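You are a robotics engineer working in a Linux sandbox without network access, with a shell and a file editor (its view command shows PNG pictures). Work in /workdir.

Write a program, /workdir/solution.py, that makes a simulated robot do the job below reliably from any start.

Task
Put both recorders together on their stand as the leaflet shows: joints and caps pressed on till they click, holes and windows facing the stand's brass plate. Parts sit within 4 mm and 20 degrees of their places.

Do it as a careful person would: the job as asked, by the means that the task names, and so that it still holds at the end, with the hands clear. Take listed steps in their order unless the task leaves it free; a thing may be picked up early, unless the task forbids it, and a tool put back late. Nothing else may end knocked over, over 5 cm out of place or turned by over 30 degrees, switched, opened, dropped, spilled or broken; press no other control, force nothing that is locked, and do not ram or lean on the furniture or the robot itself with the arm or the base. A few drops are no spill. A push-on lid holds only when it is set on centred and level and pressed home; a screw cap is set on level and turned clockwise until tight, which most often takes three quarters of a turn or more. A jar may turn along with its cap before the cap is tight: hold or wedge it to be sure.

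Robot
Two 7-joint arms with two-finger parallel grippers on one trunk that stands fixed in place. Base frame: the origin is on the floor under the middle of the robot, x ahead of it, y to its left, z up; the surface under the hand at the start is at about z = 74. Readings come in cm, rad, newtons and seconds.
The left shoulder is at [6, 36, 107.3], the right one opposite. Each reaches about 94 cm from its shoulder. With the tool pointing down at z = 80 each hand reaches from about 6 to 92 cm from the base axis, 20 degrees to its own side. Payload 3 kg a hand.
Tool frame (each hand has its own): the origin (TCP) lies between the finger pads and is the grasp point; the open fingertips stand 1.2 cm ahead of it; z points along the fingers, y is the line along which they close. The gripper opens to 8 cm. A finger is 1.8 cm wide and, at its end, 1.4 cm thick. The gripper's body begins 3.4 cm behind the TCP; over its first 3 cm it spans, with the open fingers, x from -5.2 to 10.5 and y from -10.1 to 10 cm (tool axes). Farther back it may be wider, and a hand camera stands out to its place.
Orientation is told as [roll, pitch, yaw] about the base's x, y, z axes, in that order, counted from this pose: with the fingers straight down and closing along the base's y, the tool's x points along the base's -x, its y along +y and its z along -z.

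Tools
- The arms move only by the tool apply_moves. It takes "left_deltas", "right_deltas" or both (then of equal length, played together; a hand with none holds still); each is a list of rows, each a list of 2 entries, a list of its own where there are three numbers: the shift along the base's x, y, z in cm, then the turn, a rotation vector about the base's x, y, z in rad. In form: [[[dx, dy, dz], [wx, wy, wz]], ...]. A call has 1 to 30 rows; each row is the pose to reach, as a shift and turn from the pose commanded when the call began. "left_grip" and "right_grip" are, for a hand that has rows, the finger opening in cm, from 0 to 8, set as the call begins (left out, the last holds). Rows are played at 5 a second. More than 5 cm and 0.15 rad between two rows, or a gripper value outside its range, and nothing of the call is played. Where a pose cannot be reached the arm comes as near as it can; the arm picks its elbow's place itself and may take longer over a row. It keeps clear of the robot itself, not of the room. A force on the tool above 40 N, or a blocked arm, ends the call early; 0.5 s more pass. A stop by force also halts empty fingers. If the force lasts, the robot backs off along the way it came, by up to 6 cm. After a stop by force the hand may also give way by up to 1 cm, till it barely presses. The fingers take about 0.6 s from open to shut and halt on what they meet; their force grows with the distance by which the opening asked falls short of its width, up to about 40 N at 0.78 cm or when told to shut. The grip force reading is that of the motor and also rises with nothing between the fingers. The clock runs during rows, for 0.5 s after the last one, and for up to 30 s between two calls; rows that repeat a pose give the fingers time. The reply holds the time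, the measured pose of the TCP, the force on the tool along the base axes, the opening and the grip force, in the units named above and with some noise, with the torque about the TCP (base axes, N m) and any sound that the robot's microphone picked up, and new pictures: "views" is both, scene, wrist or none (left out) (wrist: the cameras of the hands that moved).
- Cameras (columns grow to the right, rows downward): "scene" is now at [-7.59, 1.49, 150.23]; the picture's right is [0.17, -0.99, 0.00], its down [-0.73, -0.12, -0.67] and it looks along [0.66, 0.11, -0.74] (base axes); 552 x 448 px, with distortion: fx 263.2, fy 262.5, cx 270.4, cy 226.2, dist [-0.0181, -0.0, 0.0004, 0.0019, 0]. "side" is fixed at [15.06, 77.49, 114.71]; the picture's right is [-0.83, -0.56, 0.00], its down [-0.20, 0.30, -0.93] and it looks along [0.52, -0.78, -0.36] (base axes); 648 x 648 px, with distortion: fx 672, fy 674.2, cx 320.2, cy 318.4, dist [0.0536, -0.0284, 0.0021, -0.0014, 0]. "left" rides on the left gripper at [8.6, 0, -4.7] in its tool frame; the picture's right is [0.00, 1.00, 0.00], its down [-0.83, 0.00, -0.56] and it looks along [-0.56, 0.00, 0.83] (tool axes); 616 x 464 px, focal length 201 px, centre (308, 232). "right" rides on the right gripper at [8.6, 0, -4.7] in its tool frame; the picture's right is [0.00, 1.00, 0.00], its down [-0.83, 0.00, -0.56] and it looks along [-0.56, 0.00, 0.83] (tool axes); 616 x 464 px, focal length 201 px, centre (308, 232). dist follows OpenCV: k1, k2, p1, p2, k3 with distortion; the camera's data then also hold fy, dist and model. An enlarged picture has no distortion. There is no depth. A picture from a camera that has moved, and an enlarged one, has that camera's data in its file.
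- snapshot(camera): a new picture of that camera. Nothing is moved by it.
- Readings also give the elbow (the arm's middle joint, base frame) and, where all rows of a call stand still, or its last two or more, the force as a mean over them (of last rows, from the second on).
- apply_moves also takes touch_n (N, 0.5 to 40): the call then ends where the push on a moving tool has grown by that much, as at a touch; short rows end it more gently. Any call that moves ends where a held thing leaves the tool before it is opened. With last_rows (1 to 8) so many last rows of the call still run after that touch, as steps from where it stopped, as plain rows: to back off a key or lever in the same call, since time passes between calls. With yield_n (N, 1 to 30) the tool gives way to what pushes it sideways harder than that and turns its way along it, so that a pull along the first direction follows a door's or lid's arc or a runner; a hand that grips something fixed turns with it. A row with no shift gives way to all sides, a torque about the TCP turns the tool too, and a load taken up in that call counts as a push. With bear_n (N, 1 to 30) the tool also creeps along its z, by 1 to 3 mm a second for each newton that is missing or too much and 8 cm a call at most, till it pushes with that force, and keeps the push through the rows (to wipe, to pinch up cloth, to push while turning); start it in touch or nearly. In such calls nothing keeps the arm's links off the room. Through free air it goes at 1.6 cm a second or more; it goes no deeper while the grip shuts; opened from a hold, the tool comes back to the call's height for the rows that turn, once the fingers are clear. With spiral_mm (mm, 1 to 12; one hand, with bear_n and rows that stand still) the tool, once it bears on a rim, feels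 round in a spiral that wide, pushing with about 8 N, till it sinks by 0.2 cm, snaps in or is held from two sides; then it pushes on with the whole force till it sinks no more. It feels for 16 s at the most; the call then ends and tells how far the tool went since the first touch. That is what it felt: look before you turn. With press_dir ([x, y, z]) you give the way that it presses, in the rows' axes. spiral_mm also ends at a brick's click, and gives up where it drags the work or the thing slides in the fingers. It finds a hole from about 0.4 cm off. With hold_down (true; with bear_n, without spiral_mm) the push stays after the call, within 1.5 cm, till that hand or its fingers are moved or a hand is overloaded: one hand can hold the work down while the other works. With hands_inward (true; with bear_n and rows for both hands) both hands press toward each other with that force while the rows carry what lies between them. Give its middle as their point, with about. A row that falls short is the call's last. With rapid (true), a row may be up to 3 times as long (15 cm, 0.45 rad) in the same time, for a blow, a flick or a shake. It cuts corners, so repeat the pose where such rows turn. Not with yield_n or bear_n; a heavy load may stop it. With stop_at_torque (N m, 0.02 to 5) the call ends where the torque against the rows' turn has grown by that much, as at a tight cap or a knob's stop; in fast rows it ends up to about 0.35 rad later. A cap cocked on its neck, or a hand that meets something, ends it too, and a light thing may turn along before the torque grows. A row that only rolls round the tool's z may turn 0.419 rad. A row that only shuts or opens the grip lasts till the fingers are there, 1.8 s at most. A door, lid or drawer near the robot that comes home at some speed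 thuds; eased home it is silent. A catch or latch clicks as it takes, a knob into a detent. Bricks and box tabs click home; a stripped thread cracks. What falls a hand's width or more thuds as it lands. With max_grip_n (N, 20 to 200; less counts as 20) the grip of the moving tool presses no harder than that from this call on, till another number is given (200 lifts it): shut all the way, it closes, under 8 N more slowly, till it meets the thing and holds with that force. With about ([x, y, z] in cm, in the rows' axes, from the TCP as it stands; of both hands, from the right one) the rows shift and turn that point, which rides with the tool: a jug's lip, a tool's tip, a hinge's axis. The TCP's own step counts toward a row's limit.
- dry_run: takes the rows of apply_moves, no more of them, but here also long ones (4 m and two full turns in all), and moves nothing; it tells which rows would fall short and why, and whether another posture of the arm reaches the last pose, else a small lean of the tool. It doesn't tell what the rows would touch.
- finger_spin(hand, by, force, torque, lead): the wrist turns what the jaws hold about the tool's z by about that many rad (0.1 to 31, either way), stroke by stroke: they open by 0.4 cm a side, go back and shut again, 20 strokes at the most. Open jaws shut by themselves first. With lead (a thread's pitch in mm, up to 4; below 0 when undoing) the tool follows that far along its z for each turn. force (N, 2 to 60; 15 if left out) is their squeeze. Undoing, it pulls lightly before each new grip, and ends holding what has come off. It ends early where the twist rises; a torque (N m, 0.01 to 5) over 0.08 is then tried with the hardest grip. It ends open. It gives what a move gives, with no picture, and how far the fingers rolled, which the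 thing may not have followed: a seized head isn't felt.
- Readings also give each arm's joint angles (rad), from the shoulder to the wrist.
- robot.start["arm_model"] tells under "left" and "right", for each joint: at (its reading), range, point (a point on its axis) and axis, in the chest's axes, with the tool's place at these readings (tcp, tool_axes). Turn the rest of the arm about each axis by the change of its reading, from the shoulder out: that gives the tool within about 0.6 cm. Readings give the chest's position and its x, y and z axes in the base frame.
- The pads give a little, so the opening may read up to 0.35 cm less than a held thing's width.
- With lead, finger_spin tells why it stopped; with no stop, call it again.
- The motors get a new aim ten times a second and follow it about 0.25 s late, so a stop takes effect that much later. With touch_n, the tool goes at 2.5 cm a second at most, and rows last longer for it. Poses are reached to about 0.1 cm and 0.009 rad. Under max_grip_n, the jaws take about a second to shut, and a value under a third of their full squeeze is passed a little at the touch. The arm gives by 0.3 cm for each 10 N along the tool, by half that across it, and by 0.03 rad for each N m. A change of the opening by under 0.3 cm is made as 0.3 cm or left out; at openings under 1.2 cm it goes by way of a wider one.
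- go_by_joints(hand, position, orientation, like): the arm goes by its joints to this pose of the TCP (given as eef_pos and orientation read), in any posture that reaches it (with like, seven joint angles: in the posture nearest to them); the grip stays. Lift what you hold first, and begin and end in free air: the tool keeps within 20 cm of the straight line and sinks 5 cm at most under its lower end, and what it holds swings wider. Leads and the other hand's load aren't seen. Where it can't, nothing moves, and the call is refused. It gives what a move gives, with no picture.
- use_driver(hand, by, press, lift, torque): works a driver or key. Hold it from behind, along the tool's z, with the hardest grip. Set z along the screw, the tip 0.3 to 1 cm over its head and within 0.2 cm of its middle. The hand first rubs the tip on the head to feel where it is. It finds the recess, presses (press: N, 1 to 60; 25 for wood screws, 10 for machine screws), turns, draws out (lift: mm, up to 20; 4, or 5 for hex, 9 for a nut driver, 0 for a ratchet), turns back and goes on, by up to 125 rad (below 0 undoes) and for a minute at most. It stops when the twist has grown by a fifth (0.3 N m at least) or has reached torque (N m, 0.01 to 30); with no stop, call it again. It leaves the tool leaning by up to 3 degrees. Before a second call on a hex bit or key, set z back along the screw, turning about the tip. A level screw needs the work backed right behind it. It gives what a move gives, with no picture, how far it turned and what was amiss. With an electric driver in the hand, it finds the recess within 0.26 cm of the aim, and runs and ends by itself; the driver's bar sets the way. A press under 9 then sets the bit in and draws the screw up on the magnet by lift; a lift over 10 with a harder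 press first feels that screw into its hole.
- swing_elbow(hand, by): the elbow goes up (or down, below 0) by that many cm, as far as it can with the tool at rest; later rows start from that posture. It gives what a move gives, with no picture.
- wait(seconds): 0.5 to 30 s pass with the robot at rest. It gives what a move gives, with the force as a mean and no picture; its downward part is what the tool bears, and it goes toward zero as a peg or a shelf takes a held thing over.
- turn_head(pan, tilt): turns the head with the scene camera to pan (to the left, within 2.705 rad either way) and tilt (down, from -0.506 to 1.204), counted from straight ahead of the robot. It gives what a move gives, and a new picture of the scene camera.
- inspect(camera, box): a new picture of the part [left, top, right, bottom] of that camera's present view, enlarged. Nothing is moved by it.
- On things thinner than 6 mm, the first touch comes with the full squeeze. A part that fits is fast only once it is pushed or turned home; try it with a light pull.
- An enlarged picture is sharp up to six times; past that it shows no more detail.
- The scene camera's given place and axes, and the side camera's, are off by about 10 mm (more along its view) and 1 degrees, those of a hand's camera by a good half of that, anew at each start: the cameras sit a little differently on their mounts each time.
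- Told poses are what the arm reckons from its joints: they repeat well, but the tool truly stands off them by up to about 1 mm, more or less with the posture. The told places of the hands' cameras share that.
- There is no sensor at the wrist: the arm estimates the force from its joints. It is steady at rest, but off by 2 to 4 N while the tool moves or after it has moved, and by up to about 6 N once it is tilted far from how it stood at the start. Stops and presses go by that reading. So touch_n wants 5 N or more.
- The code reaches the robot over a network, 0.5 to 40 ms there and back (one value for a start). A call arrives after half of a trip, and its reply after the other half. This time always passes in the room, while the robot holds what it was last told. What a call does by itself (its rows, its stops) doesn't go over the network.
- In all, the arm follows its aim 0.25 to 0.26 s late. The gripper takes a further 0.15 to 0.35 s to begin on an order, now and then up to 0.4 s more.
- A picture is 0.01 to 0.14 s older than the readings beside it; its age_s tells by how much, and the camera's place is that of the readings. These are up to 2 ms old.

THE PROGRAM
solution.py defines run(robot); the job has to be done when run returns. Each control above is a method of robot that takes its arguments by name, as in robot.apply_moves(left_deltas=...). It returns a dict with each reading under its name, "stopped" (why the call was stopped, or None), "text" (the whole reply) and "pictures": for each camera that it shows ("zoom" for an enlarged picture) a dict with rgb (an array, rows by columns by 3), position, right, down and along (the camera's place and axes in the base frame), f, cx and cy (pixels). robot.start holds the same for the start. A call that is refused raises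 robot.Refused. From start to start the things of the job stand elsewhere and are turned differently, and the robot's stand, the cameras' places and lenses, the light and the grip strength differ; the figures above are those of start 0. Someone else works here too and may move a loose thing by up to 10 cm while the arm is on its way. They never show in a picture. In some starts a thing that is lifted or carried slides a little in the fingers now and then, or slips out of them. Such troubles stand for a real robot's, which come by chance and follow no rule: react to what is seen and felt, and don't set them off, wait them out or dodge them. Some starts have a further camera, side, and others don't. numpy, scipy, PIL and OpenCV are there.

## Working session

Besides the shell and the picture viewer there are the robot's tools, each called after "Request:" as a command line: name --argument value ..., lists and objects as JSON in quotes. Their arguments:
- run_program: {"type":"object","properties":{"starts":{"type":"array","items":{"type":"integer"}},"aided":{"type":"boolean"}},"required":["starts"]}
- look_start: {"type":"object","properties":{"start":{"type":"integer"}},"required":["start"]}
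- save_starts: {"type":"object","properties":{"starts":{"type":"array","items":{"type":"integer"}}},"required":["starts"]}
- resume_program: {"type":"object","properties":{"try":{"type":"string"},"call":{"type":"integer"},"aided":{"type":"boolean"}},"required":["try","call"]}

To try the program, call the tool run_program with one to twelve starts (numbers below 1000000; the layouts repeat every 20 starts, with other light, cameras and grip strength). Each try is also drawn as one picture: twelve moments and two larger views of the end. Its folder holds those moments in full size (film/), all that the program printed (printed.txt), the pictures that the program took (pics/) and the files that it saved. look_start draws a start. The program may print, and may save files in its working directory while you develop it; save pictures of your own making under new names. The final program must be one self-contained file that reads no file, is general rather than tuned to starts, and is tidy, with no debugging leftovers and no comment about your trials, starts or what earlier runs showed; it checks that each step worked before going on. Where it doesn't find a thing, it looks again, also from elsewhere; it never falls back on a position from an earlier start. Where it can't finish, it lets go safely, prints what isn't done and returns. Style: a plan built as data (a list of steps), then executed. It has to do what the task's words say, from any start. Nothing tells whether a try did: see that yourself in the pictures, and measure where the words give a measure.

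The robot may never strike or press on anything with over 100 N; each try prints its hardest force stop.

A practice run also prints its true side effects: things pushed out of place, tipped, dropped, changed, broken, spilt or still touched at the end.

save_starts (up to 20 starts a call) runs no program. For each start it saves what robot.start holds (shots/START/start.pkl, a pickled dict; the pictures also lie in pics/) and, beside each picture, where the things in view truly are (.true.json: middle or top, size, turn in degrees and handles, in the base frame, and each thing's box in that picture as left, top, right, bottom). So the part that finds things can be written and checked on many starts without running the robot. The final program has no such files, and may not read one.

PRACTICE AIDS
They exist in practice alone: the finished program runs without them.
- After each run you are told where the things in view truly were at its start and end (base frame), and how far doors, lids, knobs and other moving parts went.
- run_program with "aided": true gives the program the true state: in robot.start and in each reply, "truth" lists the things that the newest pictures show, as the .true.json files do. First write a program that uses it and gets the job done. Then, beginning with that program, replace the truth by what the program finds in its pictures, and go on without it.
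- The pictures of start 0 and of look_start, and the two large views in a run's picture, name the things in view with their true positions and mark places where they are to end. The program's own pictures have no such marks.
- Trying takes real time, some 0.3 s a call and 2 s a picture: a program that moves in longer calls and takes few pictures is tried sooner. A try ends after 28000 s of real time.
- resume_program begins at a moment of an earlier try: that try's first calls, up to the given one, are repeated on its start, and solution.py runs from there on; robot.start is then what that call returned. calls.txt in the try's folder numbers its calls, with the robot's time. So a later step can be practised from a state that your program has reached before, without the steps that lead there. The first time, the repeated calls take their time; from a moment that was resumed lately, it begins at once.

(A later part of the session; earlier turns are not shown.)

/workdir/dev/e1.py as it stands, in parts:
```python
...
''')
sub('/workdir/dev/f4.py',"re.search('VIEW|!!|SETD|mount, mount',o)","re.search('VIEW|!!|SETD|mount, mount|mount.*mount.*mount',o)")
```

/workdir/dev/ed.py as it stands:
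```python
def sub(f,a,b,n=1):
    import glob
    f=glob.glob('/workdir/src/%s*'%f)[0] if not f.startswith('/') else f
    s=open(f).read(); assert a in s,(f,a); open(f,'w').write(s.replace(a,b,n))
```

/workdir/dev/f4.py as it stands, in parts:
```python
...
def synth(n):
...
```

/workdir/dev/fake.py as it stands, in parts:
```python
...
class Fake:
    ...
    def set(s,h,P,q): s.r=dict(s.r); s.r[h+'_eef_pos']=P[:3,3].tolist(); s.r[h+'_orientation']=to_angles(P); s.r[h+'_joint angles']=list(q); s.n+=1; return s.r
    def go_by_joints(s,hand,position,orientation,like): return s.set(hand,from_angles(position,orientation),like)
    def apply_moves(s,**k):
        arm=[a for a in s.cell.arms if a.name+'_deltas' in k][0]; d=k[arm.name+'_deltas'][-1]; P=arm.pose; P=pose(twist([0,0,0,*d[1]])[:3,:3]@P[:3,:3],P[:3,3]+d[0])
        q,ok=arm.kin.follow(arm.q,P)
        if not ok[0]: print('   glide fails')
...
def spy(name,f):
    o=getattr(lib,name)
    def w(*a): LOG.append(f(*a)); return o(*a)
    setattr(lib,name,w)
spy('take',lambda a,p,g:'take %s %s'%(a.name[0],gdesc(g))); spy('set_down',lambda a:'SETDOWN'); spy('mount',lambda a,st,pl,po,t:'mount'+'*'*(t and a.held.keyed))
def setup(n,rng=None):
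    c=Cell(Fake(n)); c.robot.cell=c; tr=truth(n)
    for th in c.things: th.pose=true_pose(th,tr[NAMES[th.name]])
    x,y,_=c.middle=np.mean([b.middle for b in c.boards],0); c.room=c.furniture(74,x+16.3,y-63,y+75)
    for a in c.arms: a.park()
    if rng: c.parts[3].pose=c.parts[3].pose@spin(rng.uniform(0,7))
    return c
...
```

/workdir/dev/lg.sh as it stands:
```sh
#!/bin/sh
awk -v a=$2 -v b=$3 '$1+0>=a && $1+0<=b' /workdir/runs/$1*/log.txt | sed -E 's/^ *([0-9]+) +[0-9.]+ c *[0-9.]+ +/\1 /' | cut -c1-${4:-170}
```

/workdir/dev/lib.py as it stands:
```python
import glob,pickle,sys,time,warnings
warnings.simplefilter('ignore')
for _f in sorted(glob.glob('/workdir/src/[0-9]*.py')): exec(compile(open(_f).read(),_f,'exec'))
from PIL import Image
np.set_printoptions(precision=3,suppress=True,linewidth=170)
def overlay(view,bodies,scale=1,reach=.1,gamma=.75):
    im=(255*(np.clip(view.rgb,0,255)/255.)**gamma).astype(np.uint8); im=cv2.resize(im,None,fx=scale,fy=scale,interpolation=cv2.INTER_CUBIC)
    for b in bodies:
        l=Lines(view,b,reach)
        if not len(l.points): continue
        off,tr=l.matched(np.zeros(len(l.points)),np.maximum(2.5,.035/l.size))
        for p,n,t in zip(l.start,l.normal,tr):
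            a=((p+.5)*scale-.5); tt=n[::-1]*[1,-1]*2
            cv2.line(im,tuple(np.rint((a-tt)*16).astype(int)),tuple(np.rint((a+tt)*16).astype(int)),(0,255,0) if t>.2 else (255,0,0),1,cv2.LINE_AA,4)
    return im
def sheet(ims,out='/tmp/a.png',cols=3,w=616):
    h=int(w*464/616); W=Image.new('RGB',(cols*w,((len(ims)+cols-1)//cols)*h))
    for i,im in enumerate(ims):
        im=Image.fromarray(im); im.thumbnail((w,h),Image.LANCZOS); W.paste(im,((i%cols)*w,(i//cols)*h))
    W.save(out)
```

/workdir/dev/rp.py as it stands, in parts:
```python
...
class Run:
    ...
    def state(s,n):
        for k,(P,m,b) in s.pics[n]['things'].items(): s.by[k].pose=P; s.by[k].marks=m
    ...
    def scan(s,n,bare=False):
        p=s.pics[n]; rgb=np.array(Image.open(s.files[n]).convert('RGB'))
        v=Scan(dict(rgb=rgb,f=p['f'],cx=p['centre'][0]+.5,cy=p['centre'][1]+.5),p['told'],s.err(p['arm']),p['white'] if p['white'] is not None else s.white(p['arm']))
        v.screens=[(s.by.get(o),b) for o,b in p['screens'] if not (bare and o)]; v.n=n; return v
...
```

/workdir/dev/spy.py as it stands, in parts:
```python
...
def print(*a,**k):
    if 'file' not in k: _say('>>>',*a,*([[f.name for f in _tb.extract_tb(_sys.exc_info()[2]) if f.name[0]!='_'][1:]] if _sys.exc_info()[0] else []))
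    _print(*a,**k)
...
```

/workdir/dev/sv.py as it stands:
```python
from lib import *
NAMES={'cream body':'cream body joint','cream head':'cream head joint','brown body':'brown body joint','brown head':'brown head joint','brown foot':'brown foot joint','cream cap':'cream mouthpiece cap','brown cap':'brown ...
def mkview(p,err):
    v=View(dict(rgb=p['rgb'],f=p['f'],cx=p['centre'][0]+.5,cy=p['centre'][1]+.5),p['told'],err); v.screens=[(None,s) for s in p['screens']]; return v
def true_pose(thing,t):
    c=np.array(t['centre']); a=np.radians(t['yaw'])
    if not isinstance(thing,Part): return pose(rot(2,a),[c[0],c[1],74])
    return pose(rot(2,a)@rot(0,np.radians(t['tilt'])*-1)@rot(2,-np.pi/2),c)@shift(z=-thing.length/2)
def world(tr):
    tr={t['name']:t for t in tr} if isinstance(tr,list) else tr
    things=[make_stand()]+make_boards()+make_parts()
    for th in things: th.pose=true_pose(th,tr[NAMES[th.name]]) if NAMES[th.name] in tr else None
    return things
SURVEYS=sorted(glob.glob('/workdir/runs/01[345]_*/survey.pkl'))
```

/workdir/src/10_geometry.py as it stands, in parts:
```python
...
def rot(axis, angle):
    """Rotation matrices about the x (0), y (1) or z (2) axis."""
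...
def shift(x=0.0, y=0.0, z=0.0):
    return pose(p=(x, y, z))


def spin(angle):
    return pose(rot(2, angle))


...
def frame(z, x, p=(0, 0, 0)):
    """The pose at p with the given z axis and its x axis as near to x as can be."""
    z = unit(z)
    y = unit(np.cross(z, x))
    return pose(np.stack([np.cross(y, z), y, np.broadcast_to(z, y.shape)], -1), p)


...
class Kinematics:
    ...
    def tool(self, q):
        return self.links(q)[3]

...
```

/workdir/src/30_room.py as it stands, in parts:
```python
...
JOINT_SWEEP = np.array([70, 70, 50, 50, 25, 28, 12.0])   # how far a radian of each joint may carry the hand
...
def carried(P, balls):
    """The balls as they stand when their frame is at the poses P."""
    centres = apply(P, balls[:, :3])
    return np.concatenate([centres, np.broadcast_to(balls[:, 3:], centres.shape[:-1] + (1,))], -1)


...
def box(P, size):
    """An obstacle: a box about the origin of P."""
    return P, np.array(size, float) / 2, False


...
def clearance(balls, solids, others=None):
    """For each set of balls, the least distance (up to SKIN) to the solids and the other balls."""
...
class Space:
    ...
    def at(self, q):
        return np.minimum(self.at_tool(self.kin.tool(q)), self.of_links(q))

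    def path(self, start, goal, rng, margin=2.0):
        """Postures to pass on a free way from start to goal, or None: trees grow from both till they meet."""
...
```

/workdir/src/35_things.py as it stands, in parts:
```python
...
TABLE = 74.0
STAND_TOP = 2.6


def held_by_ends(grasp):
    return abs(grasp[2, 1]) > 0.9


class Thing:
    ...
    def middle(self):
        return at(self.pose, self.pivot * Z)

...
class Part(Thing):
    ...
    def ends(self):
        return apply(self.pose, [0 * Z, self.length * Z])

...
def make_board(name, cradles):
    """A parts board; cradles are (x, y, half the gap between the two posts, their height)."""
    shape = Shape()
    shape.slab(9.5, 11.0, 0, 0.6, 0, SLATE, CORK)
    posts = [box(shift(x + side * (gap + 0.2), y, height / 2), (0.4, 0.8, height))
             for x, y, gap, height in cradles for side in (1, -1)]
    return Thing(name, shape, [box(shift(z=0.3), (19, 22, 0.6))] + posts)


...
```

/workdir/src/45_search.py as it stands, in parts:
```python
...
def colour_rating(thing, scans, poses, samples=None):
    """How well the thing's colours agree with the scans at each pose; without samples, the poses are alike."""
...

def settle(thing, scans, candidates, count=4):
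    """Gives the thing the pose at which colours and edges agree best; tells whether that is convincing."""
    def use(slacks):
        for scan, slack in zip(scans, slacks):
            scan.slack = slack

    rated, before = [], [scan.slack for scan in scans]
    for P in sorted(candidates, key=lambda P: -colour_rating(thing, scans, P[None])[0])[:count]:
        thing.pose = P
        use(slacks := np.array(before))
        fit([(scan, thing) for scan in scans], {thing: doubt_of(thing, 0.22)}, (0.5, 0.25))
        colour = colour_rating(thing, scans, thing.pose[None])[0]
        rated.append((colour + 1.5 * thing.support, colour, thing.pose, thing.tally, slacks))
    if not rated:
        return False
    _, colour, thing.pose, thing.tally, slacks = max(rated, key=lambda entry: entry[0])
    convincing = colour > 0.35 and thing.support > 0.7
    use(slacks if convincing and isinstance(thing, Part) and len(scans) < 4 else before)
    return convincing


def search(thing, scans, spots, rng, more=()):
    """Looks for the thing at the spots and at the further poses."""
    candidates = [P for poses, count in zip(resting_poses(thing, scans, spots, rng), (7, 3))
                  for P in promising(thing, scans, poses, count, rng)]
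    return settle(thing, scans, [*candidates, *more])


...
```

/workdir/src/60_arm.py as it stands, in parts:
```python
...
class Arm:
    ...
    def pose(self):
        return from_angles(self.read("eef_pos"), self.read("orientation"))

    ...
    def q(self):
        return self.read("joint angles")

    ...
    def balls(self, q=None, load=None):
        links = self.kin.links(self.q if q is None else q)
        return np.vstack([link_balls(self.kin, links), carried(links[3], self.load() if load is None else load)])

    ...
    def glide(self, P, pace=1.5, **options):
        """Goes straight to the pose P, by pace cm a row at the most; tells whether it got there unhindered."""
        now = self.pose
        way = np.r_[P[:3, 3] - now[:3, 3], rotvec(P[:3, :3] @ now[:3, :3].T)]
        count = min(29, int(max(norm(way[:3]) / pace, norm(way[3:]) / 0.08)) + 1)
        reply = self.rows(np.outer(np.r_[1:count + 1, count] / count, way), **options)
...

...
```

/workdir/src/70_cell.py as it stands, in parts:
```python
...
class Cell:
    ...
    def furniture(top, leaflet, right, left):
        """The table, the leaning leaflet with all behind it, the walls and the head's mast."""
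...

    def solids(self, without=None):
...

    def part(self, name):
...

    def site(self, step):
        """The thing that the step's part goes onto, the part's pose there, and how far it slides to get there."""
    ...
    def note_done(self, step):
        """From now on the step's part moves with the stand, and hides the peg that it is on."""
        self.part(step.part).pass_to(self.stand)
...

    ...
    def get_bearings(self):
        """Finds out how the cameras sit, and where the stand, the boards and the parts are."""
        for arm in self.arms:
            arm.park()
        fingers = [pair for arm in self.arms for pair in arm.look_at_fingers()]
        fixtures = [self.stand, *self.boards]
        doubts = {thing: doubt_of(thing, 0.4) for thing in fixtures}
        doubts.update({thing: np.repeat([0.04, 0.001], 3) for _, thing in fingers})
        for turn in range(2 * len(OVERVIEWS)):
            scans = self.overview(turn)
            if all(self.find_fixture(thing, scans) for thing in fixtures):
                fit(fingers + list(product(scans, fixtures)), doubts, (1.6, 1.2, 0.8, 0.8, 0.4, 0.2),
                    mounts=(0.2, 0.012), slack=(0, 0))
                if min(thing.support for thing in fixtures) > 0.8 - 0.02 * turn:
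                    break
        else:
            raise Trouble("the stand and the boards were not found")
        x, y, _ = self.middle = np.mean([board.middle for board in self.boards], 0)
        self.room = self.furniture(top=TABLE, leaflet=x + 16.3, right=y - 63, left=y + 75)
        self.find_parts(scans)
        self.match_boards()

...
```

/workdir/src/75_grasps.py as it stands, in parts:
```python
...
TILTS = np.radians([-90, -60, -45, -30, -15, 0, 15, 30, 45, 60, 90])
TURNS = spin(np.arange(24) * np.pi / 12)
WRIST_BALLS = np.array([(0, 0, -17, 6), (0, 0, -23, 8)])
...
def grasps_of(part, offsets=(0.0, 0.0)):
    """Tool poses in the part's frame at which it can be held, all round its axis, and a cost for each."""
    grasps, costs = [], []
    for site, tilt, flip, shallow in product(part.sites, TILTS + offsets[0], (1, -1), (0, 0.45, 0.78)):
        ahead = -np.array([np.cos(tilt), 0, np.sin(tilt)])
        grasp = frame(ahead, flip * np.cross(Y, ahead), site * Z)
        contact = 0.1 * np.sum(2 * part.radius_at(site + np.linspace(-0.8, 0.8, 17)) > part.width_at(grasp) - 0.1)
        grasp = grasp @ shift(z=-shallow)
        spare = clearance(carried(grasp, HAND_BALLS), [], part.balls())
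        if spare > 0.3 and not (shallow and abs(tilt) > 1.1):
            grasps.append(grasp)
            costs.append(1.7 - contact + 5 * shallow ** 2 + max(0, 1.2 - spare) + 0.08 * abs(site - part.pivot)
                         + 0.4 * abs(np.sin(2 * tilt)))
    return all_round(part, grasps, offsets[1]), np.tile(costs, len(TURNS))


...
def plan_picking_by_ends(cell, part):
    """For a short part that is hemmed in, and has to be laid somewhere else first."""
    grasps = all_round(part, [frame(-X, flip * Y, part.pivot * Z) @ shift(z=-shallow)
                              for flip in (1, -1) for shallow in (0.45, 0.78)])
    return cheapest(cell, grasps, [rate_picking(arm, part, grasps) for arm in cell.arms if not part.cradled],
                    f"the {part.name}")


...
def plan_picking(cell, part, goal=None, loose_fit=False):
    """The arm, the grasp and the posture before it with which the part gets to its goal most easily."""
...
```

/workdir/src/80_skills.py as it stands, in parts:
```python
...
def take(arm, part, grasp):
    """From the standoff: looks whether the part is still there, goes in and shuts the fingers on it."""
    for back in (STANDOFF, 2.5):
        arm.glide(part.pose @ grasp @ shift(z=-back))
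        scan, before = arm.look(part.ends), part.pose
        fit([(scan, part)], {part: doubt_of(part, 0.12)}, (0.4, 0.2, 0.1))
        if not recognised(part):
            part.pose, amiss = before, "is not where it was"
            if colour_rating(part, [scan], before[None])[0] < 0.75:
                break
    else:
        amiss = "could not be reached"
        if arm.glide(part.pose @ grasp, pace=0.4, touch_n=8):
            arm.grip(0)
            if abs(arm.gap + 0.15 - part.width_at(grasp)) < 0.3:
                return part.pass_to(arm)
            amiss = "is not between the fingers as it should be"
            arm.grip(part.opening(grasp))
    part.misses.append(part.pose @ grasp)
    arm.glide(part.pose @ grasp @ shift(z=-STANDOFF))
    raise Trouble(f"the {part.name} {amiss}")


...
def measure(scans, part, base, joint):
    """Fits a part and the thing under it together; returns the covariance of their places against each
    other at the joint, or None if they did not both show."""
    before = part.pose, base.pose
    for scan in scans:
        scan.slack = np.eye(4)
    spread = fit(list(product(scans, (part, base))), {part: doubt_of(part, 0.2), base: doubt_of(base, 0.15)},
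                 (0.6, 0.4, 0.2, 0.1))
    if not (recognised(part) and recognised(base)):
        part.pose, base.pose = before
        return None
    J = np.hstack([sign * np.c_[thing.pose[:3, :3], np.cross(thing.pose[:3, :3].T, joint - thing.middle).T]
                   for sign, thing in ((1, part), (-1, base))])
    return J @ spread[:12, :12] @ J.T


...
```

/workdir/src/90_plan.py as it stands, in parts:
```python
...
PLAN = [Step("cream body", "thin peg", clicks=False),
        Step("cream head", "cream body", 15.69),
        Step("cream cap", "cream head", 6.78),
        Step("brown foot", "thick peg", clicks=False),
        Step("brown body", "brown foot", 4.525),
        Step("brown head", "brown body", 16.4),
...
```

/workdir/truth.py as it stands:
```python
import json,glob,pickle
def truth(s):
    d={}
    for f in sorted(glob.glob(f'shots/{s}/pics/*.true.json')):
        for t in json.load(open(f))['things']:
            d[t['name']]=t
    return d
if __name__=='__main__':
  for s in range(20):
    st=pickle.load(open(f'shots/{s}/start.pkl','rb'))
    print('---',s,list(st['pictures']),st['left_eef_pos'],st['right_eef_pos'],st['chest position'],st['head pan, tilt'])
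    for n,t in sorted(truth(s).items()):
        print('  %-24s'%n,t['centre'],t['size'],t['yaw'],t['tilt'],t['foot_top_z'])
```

```bash
cd /workdir; cat > dev/sl.py <<'E'
"""holds: grasp, gap, slides, outcome"""
import sys,glob,re,collections
import numpy as np
gaps=collections.defaultdict(list)
for pat in sys.argv[1:]:
  for d in sorted(glob.glob('/workdir/runs/'+pat+'*')):
    cur=None; out=[]; step=''; G=[]
    for l in open(d+'/log.txt'):
        if m:=re.search(r'recognised: \w+ (\w+ \w+)',l): step=m.group(1) if cur is None or len(cur)<2 else step
        if m:=re.search(r"take \('(\w)\w+', '(.*)'\)",l): cur=[l[:4].strip()+' '+m.group(2)]; out.append(cur)
        elif m:=re.search(r'take: gap (\S+) want (\S+)',l): G.append(float(m.group(1))-float(m.group(2))); cur.append('%s dg %.2f'%(step,G[-1]))
        elif (m:=re.search(r'slid (\S+) (.*)',l)) and float(m.group(1))>.3: cur.append('@%s SLID %s %s'%(l[:4].strip(),m.group(1),m.group(2)))
        elif 'slipped' in l: cur.append('@%s OUT'%l[:4].strip())
    print(d[-12:],len(out),'holds, dg %.2f'%np.median(G),*['\n    '+' | '.join(c) for c in out if len(c)>2])
E
python3 dev/sl.py 021 022 024 025; grep -ho "take ('.*" runs/02[45]*/log.txt | sed -E "s/.* s([0-9.]+).*/\1/" | sort | uniq -c
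```

```text
021_start101 13 holds, dg 0.10
021_start104 14 holds, dg 0.06
021_start107 9 holds, dg 0.06 
    317 z8.9 t45 a33 s0.3 | brown head dg 0.00 | @332 SLID 0.36 z9.1 t43 a34 s0.2 
    386 z1.8 t-0 a-21 s0.4 | brown cap dg 0.09 | @399 SLID 0.37 z1.7 t-2 a-21 s0.1
021_start110 2 holds, dg -0.02
021_start111 9 holds, dg 0.08 
    255 z15.3 t60 a77 s0.0 | brown body dg 0.20 | @269 SLID 0.34 z15.3 t59 a78 s0.0
021_start113 11 holds, dg 0.07 
    296 z15.3 t30 a-162 s0.0 | brown body dg 0.18 | @310 SLID 0.53 z15.3 t28 a-162 s0.1
022_start108 7 holds, dg 0.08
022_start109 9 holds, dg 0.07 
    394 z1.8 t-0 a15 s0.8 | brown cap dg 0.01 | @408 SLID 0.32 z1.8 t-2 a16 s0.9
022_start110 9 holds, dg 0.07
022_start112 20 holds, dg 0.08
022_start114 8 holds, dg 0.06
022_start123 18 holds, dg 0.08
024_start112 9 holds, dg 0.06
024_start115 12 holds, dg 0.07 
    429 z15.3 t30 a-177 s0.0 | brown body dg 0.12 | @449 SLID 0.33 z15.5 t31 a-178 s0.1
024_start116 11 holds, dg 0.07
024_start117 10 holds, dg 0.07
024_start118 7 holds, dg 0.07
024_start119 10 holds, dg 0.07 
    230 z1.4 t-0 a-1 s0.4 | cream cap dg 0.07 | @237 OUT 
    473 z1.8 t-0 a-20 s0.4 | brown cap dg 0.12 | @487 SLID 0.45 z2.2 t0 a-20 s0.2
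025_start200 7 holds, dg 0.08
025_start201 12 holds, dg 0.09 
    158 z3.8 t-0 a-16 s0.4 | cream head dg 0.00 | @170 SLID 0.32 z4.1 t-1 a-11 s0.3 
    227 z1.6 t15 a-2 s0.8 | cream cap dg 0.11 | @242 SLID 0.34 z1.4 t8 a-2 s0.9
025_start202 9 holds, dg 0.06 
    316 z15.3 t15 a-87 s0.0 | brown body dg 0.11 | @326 SLID 0.40 z15.3 t16 a-88 s0.1
025_start203 12 holds, dg 0.07 
    277 z4.9 t15 a177 s0.4 | brown foot dg 0.03 | @287 OUT
025_start204 15 holds, dg 0.08 
    305 z2.6 t15 a179 s0.4 | brown foot dg 0.01 | @320 SLID 0.45 z3.0 t16 a179 s0.9 
    401 z8.4 t-0 a2 s0.0 | brown body dg 0.09 | @413 SLID 0.44 z8.1 t-0 a9 s0.2 
    470 z5.2 t-0 a3 s0.0 | brown head dg 0.08 | @481 SLID 0.34 z5.5 t-0 a3 s0.2 
    552 z2.8 t90 a-43 s0.0 | brown cap dg 0.15 | @567 OUT
025_start205 10 holds, dg 0.08 
    350 z15.3 t15 a-88 s0.0 | brown body dg 0.09 | @369 SLID 0.38 z15.2 t15 a-85 s0.0 
    425 z8.6 t15 a-102 s0.0 | brown head dg -0.01 | @444 SLID 0.35 z8.7 t16 a-102 s0.3
025_start206 8 holds, dg 0.04
025_start207 12 holds, dg 0.07 
    221 z4.8 t90 a-176 s0.0 | brown foot dg 0.13 | @253 OUT 
    576 z0.5 t-0 a2 s0.4 | brown cap dg 0.10 | @583 OUT
025_start208 7 holds, dg 0.09
025_start209 9 holds, dg 0.07
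025_start210 9 holds, dg 0.05
025_start211 8 holds, dg 0.07
    121 0.0
      2 0.3
     48 0.4
      1 0.7
      5 0.8
```

```bash
cd /workdir; sh dev/lg.sh 025_start201 436 457 150; sh dev/lg.sh 025_start202 156 166 150; cd dev; python3 - <<'E'
from rp import *
ims=[]
R=Run('025_start201')
for n in [n for n,p in R.pics.items() if 'measure_joint' in p['stack'] and 436<n<457 and 'check_hold' not in p['stack']][:4]: R.state(n); ims.append(overlay(R.scan(n),[R.by['brown head'],R.by['brown body']]))
R=Run('025_start202')
for n in [n for n,p in R.pics.items() if 'close_up' in p['stack'] and 156<n<165]: R.state(n); ims.append(overlay(R.scan(n),[R.by['cream cap']]))
sheet(ims,cols=3,w=520)
E
```

```text
442 recognised: True brown head 35/42 21/28 0/0 err [-0.28 -0.02  0.09] tilt 1/4 yaw -1
442 check_hold: slid 0.24 z8.8 t-1 a-145 s0.1
450 recognised: True brown head 104/112 67/70 0/0 err [-0.09 -0.03  0.06] tilt 3/3 yaw -2
450 recognised: True brown body 86/88 49/50 0/0 err [-0.01  0.01 -0.06] tilt 0/0 yaw -0
450 measure: [0.013 0.013 0.06 ] [444, 446, 450]
452 recognised: True brown head 165/173 101/104 0/0 err [-0.05 -0.03  0.03] tilt 3/3 yaw -2
452 recognised: True brown body 126/129 78/79 0/0 err [-0.    0.01 -0.07] tilt 0/0 yaw -0
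452 measure: [0.01  0.012 0.063] [444, 446, 450, 452]
454 recognised: True brown head 221/236 131/134 0/0 err [-0.04 -0.02  0.02] tilt 3/3 yaw -2
454 recognised: True brown body 163/166 101/106 0/0 err [-0.   -0.01 -0.08] tilt 1/0 yaw -0
454 measure: [0.008 0.012 0.064] [444, 446, 450, 452, 454]
456 recognised: True brown head 287/301 161/164 0/0 err [-0.03 -0.01  0.02] tilt 3/3 yaw -2
456 recognised: True brown body 205/212 123/128 0/0 err [ 0.01  0.01 -0.09] tilt 0/0 yaw -0
456 measure: [0.008 0.011 0.064] [444, 446, 450, 452, 454, 456]
456 recognised: True brown body 205/212 123/128 0/0 err [ 0.01  0.01 -0.09] tilt 0/0 yaw -0
456 >>> brown head: the brown head and its place could not be measured ['deliver', 'mount', 'measure_joint']
456 mount ('right', '')
164 settle: False cream cap [161, 164] 20/37 14/42 0/0 col 0.72 err [-0.02 -0.22  0.22] tilt 54/73
164 >>> cream cap: the cream cap is not where it was ['attend_to', 'examine']
164 examine cream cap
164 survey cream cap
```

View /tmp/a.png

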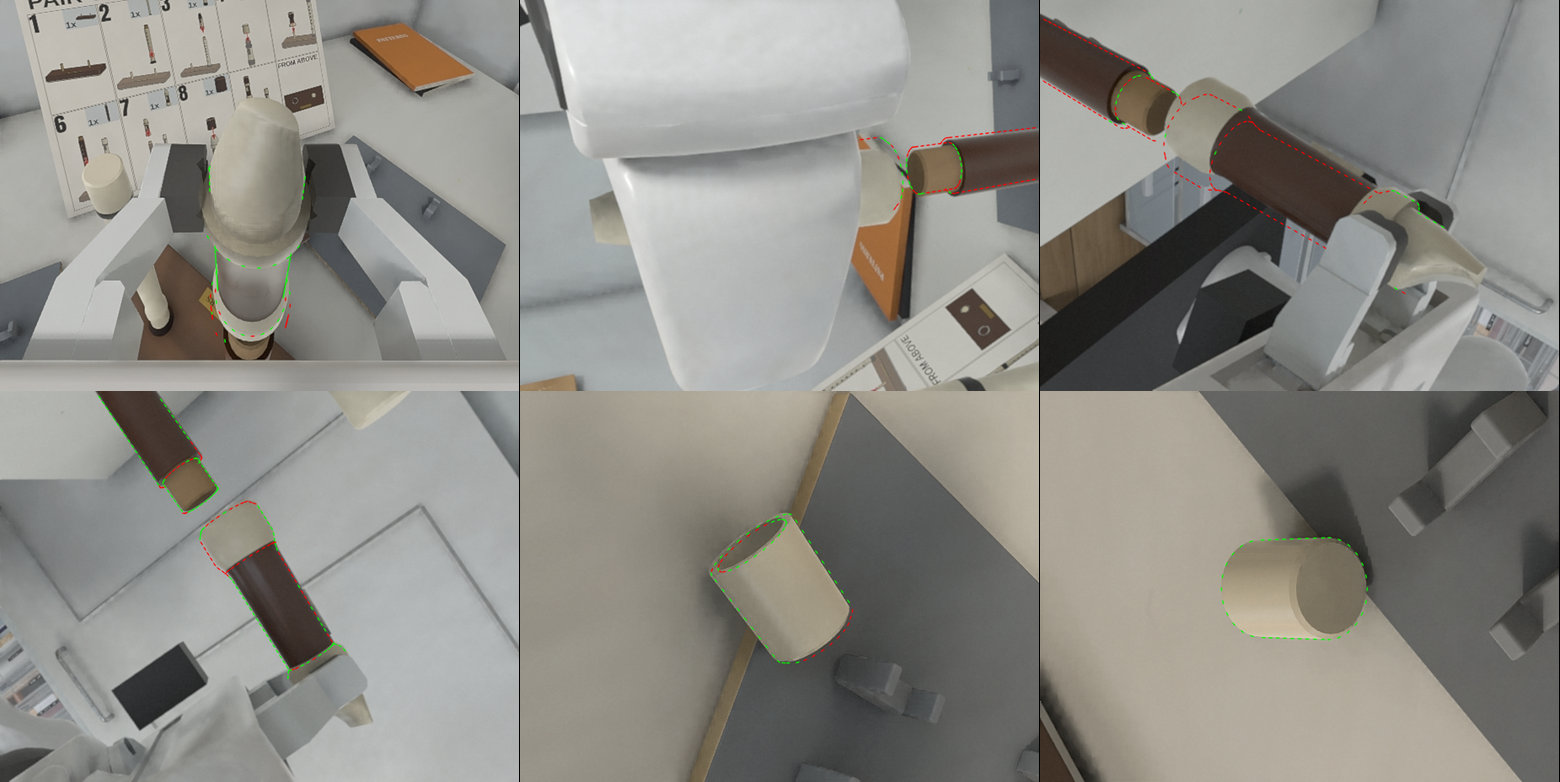

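```bash
cd /workdir/dev; python3 - <<'E'
from ed import sub
sub('45',"def settle(thing, scans, candidates, count=4):","def settle(thing, scans, candidates):")
sub('45',"    for P in sorted(candidates, key=lambda P: -colour_rating(thing, scans, P[None])[0])[:count]:","    for P in candidates:")
sub('45',"""    return settle(thing, scans, [*candidates, *more])""","""    candidates.sort(key=lambda P: -colour_rating(thing, scans, P[None])[0])
    return settle(thing, scans, [*candidates[:4], *more])""")
sub('80',"""np.cross(thing.pose[:3, :3].T, joint - thing.middle).T]
                   for sign, thing in ((1, part), (-1, base))])""","""np.cross(thing.pose[:3, :3].T, point - thing.middle).T]
                   for sign, thing, point in ((1, part, part.ends[0]), (-1, base, joint))])""")
sub('35',"STAND_TOP = 2.6\n","STAND_TOP = 2.6\nBRUSH = 0.25    # the fingertips may brush the table and the boards: as obstacles these count as that much lower\n")
sub('35',"[box(shift(z=0.3), (19, 22, 0.6))]","[box(shift(z=0.3 - BRUSH), (19, 22, 0.6))]")
sub('70',"self.furniture(top=TABLE, ","self.furniture(top=TABLE - BRUSH, ")
sub('75',"(1, -1), (0, 0.45, 0.78)):","(1, -1), (0, *SHALLOWS)):")
sub('75',"for shallow in (0.45, 0.78)])","for shallow in SHALLOWS])")
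sub('75',"TURNS = spin","SHALLOWS = (0.22, 0.48, 0.78)   # how far the fingers may stop short of the part's axis\nTURNS = spin")
sub('75',"5 * shallow ** 2 +","3 * shallow + 5 * shallow ** 2 +")
sub('80',"""        if arm.glide(part.pose @ grasp, pace=0.4, touch_n=8):
""","""        arm.glide(part.pose @ grasp, pace=0.4, touch_n=8)
        if norm(arm.pose[:3, 3] - (part.pose @ grasp)[:3, 3]) < 0.35:
""")
sub('/workdir/dev/fake.py',"c.furniture(74,","c.furniture(74-BRUSH,")
sub('/workdir/dev/f4.py',"c.furniture(74,","c.furniture(74-BRUSH,")
sub('/workdir/dev/fake.py',"    def go_by_joints(s,hand,position,orientation,like): return","""    def go_by_joints(s,hand,position,orientation,like):
        arm=[a for a in s.cell.arms if a.name==hand][0]
        if arm.held: CARRY.append(arm.kin.tool(np.linspace(arm.q,like,12))[:,:3,3]-s.cell.middle)
        return""")
sub('/workdir/dev/fake.py',"LOG=[]","LOG=[]; CARRY=[]; TAKES=[]")
sub('/workdir/dev/fake.py',"spy('take',lambda a,p,g:'take","spy('take',lambda a,p,g:TAKES.append(round(np.hypot(*g[:2,3]),1)) or 'take")
open('/workdir/dev/f4.py','a').write("""  import collections; print(collections.Counter(map(float,TAKES)))
  print('carry: min x',np.percentile([c[:,0].min() for c in CARRY],[0,2,5,10,25]).round(),'max z',np.percentile([c[:,2].max() for c in CARRY],[50,75,90,95,98,100]).round(),'|y|',np.percentile([abs(c[:,1]).max() for c in CARRY],[50,90,98,100]).round())
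""")
E
cat > ff.sh <<'E'
#!/bin/sh
cd /workdir/dev; export OMP_NUM_THREADS=1; a=${1:-0}
timeout 570 python3 ${2:-f4.py} $(seq $a $((a+9))) > /tmp/f1.txt 2>&1 & timeout 570 python3 ${2:-f4.py} $(seq $((a+10)) $((a+19))) > /tmp/f2.txt 2>&1; wait; cat /tmp/f1.txt /tmp/f2.txt | cut -c1-260
E
sh ff.sh
```

```text
layout 0 [63.  9.] yaw -55 calls 176 t 23
layout 1 [74.  4.] yaw 33 calls 231 t 31
layout 2 [77. -1.] yaw -16 calls 203 t 23
layout 3 [60.  5.] yaw 0 calls 221 t 30   brown foot take l, SETDOWN, take r, mount t 4.4
layout 4 [69.  1.] yaw 122 calls 284 t 46
layout 5 [75.  1.] yaw -14 calls 206 t 28
layout 6 [ 59. -10.] yaw -23 calls 179 t 23
layout 7 [61.  8.] yaw 6 calls 195 t 27
layout 8 [69.  5.] yaw -81 calls 174 t 22
layout 9 [68.  0.] yaw -19 calls 206 t 26
Counter({0.0: 78, 0.2: 10, 0.5: 3, 0.8: 1})
carry: min x [-39. -32. -28. -25. -19.] max z [29. 36. 47. 50. 55. 61.] |y| [15. 30. 33. 41.]
layout 10 [75. -5.] yaw -128 calls 205 t 24   brown foot take l, SETDOWN, take l, mount t 3.4
layout 11 [69. -5.] yaw -40 calls 187 t 21   brown foot take l, SETDOWN, take r, mount t 3.4
layout 12 [ 75. -10.] yaw 19 calls 202 t 22
layout 13 [74.  3.] yaw 114 calls 234 t 37
layout 14 [63.  8.] yaw -157 calls 179 t 27   brown foot take l, SETDOWN, take l, mount t 4.0
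layout 15 [70. -7.] yaw 92 calls 241 t 36
layout 16 [66.  4.] yaw 4 calls 226 t 34
layout 17 [66.  2.] yaw -20 calls 227 t 28
layout 18 [66. -6.] yaw -155 calls 189 t 25
layout 19 [61. -1.] yaw 146 calls 192 t 28
Counter({0.0: 78, 0.2: 10, 0.5: 2, 0.1: 1, 0.8: 1})
carry: min x [-34. -29. -25. -23. -16.] max z [27. 36. 48. 52. 57. 70.] |y| [15. 28. 31. 38.]
```

```bash
cd /workdir/dev; python3 - <<'E'
from ed import sub
sub('30','''    def path(self, start, goal, rng, margin=2.0):
        """Postures to pass on a free way from start to goal, or None: trees grow from both till they meet."""
        kin, ends = self.kin, np.array([start, goal])
        end_room = self.at(ends)
''','''    def path(self, start, goal, zone, rng, margin=2.0):
        """Postures to pass on a free way from start to goal, or None: trees grow from both till they meet.
        The tool stays between the two corners of the zone, as far as the ends allow."""
        kin, ends = self.kin, np.array([start, goal])
        end_room, tips = self.at(ends), kin.tool(ends)[:, :3, 3]
        low, high = np.minimum(zone[0], tips.min(0) - 4), np.maximum(zone[1], tips.max(0) + 4)
''')
sub('30','''            away = abs(q[..., None, :] - ends) @ JOINT_SWEEP
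            return (self.at(q) >= np.minimum(margin, (end_room - 0.25 + 0.05 * away).min(-1))).all(0)
''','''            away, tip = abs(q[..., None, :] - ends) @ JOINT_SWEEP, kin.tool(q)[..., :3, 3]
            clear = self.at(q) >= np.minimum(margin, (end_room - 0.25 + 0.05 * away).min(-1))
            return (clear & ((tip > low) & (tip < high)).all(-1)).all(0)
''')
sub('60','''        """Goes by the joints to the first of the postures to which there is a free way."""
        space = self.space()
        way = next(filter(None, (space.path(self.q, goal, self.cell.rng) for goal in goals)), None)
''','''        """Goes by the joints to the first of the postures to which there is a free way; a part is carried
        low over the table if that can be done."""
        space, zones = self.space(), [(-np.inf, np.inf)]
        if self.held:
            zones = [self.cell.middle + [(-20 - more, -40, 0), (30, 40, 34 + 2 * more)] for more in (0, 6)] + zones
        way = next(filter(None, (space.path(self.q, goal, zone, self.cell.rng) for goal in goals for zone in zones)), None)
''')
E
sh ff.sh
```

```text
layout 0 [63.  9.] yaw -55 calls 176 t 22
layout 1 [74.  4.] yaw 33 calls 236 t 32
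layout 2 [77. -1.] yaw -16 calls 202 t 26
layout 3 [60.  5.] yaw 0 calls 219 t 27   brown foot take l, SETDOWN, take r, mount t 3.5
layout 4 [69.  1.] yaw 122 calls 274 t 36
layout 5 [75.  1.] yaw -14 calls 210 t 27
layout 6 [ 59. -10.] yaw -23 calls 183 t 23
layout 7 [61.  8.] yaw 6 calls 199 t 28
layout 8 [69.  5.] yaw -81 calls 175 t 20
layout 9 [68.  0.] yaw -19 calls 201 t 24
Counter({0.0: 78, 0.2: 10, 0.5: 3, 0.8: 1})
carry: min x [-24. -22. -20. -19. -15.] max z [29. 33. 39. 41. 42. 44.] |y| [16. 30. 33. 39.]
layout 10 [75. -5.] yaw -128 calls 205 t 22   brown foot take l, SETDOWN, take l, mount t 3.1
layout 11 [69. -5.] yaw -40 calls 186 t 21   brown foot take l, SETDOWN, take r, mount t 3.2
layout 12 [ 75. -10.] yaw 19 calls 203 t 25
layout 13 [74.  3.] yaw 114 calls 240 t 35
layout 14 [63.  8.] yaw -157 calls 177 t 22   brown foot take l, SETDOWN, take l, mount t 3.7
layout 15 [70. -7.] yaw 92 calls 248 t 31
layout 16 [66.  4.] yaw 4 calls 235 t 30
layout 17 [66.  2.] yaw -20 calls 225 t 26
layout 18 [66. -6.] yaw -155 calls 183 t 23
layout 19 [61. -1.] yaw 146 calls 195 t 28
Counter({0.0: 78, 0.2: 10, 0.5: 2, 0.1: 1, 0.8: 1})
carry: min x [-24. -22. -20. -19. -15.] max z [28. 32. 36. 41. 42. 44.] |y| [17. 30. 33. 39.]
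```

```bash
cd /workdir/dev; cat > f7.py <<'E'
"""parts at random places: can they be got at?"""
from f4 import *
import collections
C=collections.Counter()
def scatter(c,part,rng,mode):
    P0=part.pose
    while True:
        if mode=='person': a=rng.uniform(0,7); p=at(P0,part.pivot*Z)+rng.uniform(3,10)*np.array([np.cos(a),np.sin(a),0])
        else: p=c.middle+[rng.uniform(-30,15),rng.uniform(-40,40),0]
        for lift in (0,.6):
            P=pose(rot(2,rng.uniform(0,7)),[p[0],p[1],74+lift])@frame(X,Z,(-part.pivot,0,part.radius))@spin(rng.uniform(0,7))
            B=carried(P,part.balls()); 
            if clearance(B,c.solids(part)[1:])>(.8 if mode=='person' else 0) -.55*(lift>0)*(mode=='person') and (lift>0)==(min(clearance(B-[0,0,lift,0],b.solids()[:1]) for b in c.boards)<.1): return P
if __name__=='__main__':
  for n in map(int,sys.argv[1:]):
    c=synth(n); rng=c.rng
    for st,part in zip(PLAN,c.parts):
        P0=part.pose
        for mode in ('person','drop','drop'):
            part.pose=P0; part.pose=scatter(c,part,rng,mode); part.marks=part.keyed
            try: arm,g,q=lib.plan_picking(c,part); r='ends' if held_by_ends(g) else 'ok'
            except Trouble: r='FAIL'
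            C[mode,r]+=1
            if r=='FAIL':
                B=carried(part.pose,part.balls()); print(n,mode,part.name,(part.middle-c.middle).round(1),part.middle[:2].round(),part.pose[:2,2].round(1),[(t.name,round(float(d),1)) for t in c.things if t is not part and (d:=clearance(B,t.solids()[1:] if t in c.boards else t.solids()))<3.9])
        part.pose=c.site(st)[1]; c.note_done(st)
  print(C)
E
sh ff.sh 0 f7.py
```

```text
1 drop cream head [13.9 10.   1.2] [88. 14.] [ 0.1 -1. ] []
5 drop cream body [12.3 -9.9  1.2] [87. -9.] [ 0.2 -1. ] []
5 person cream head [ 13.4 -20.7   1.8] [ 88. -20.] [-0.2  1. ] []
9 drop cream body [ 13.3 -29.4   1.2] [ 81. -29.] [-0.  1.] []
Counter({('drop', 'ok'): 133, ('person', 'ok'): 69, ('drop', 'ends'): 4, ('drop', 'FAIL'): 3, ('person', 'FAIL'): 1})
11 drop brown cap [13.9  0.9  1.5] [83. -4.] [ 0.8 -0.6] [('stand', 1.2)]
13 drop brown cap [ 8.6 -1.9  1.5] [83.  1.] [-0.6 -0.8] [('stand', 2.9)]
14 drop cream cap [-2.8 31.8  1.7] [60. 40.] [-0.5  0.9] [('descant board', 0.9), ('brown body', 0.3)]
15 person brown head [13.3 18.3  2.2] [83. 11.] [-0.2  1. ] []
16 drop cream cap [12.7 -5.7  1.1] [79. -2.] [0.2 1. ] []
Counter({('drop', 'ok'): 135, ('person', 'ok'): 68, ('drop', 'FAIL'): 4, ('person', 'ends'): 1, ('drop', 'ends'): 1, ('person', 'FAIL'): 1})
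```

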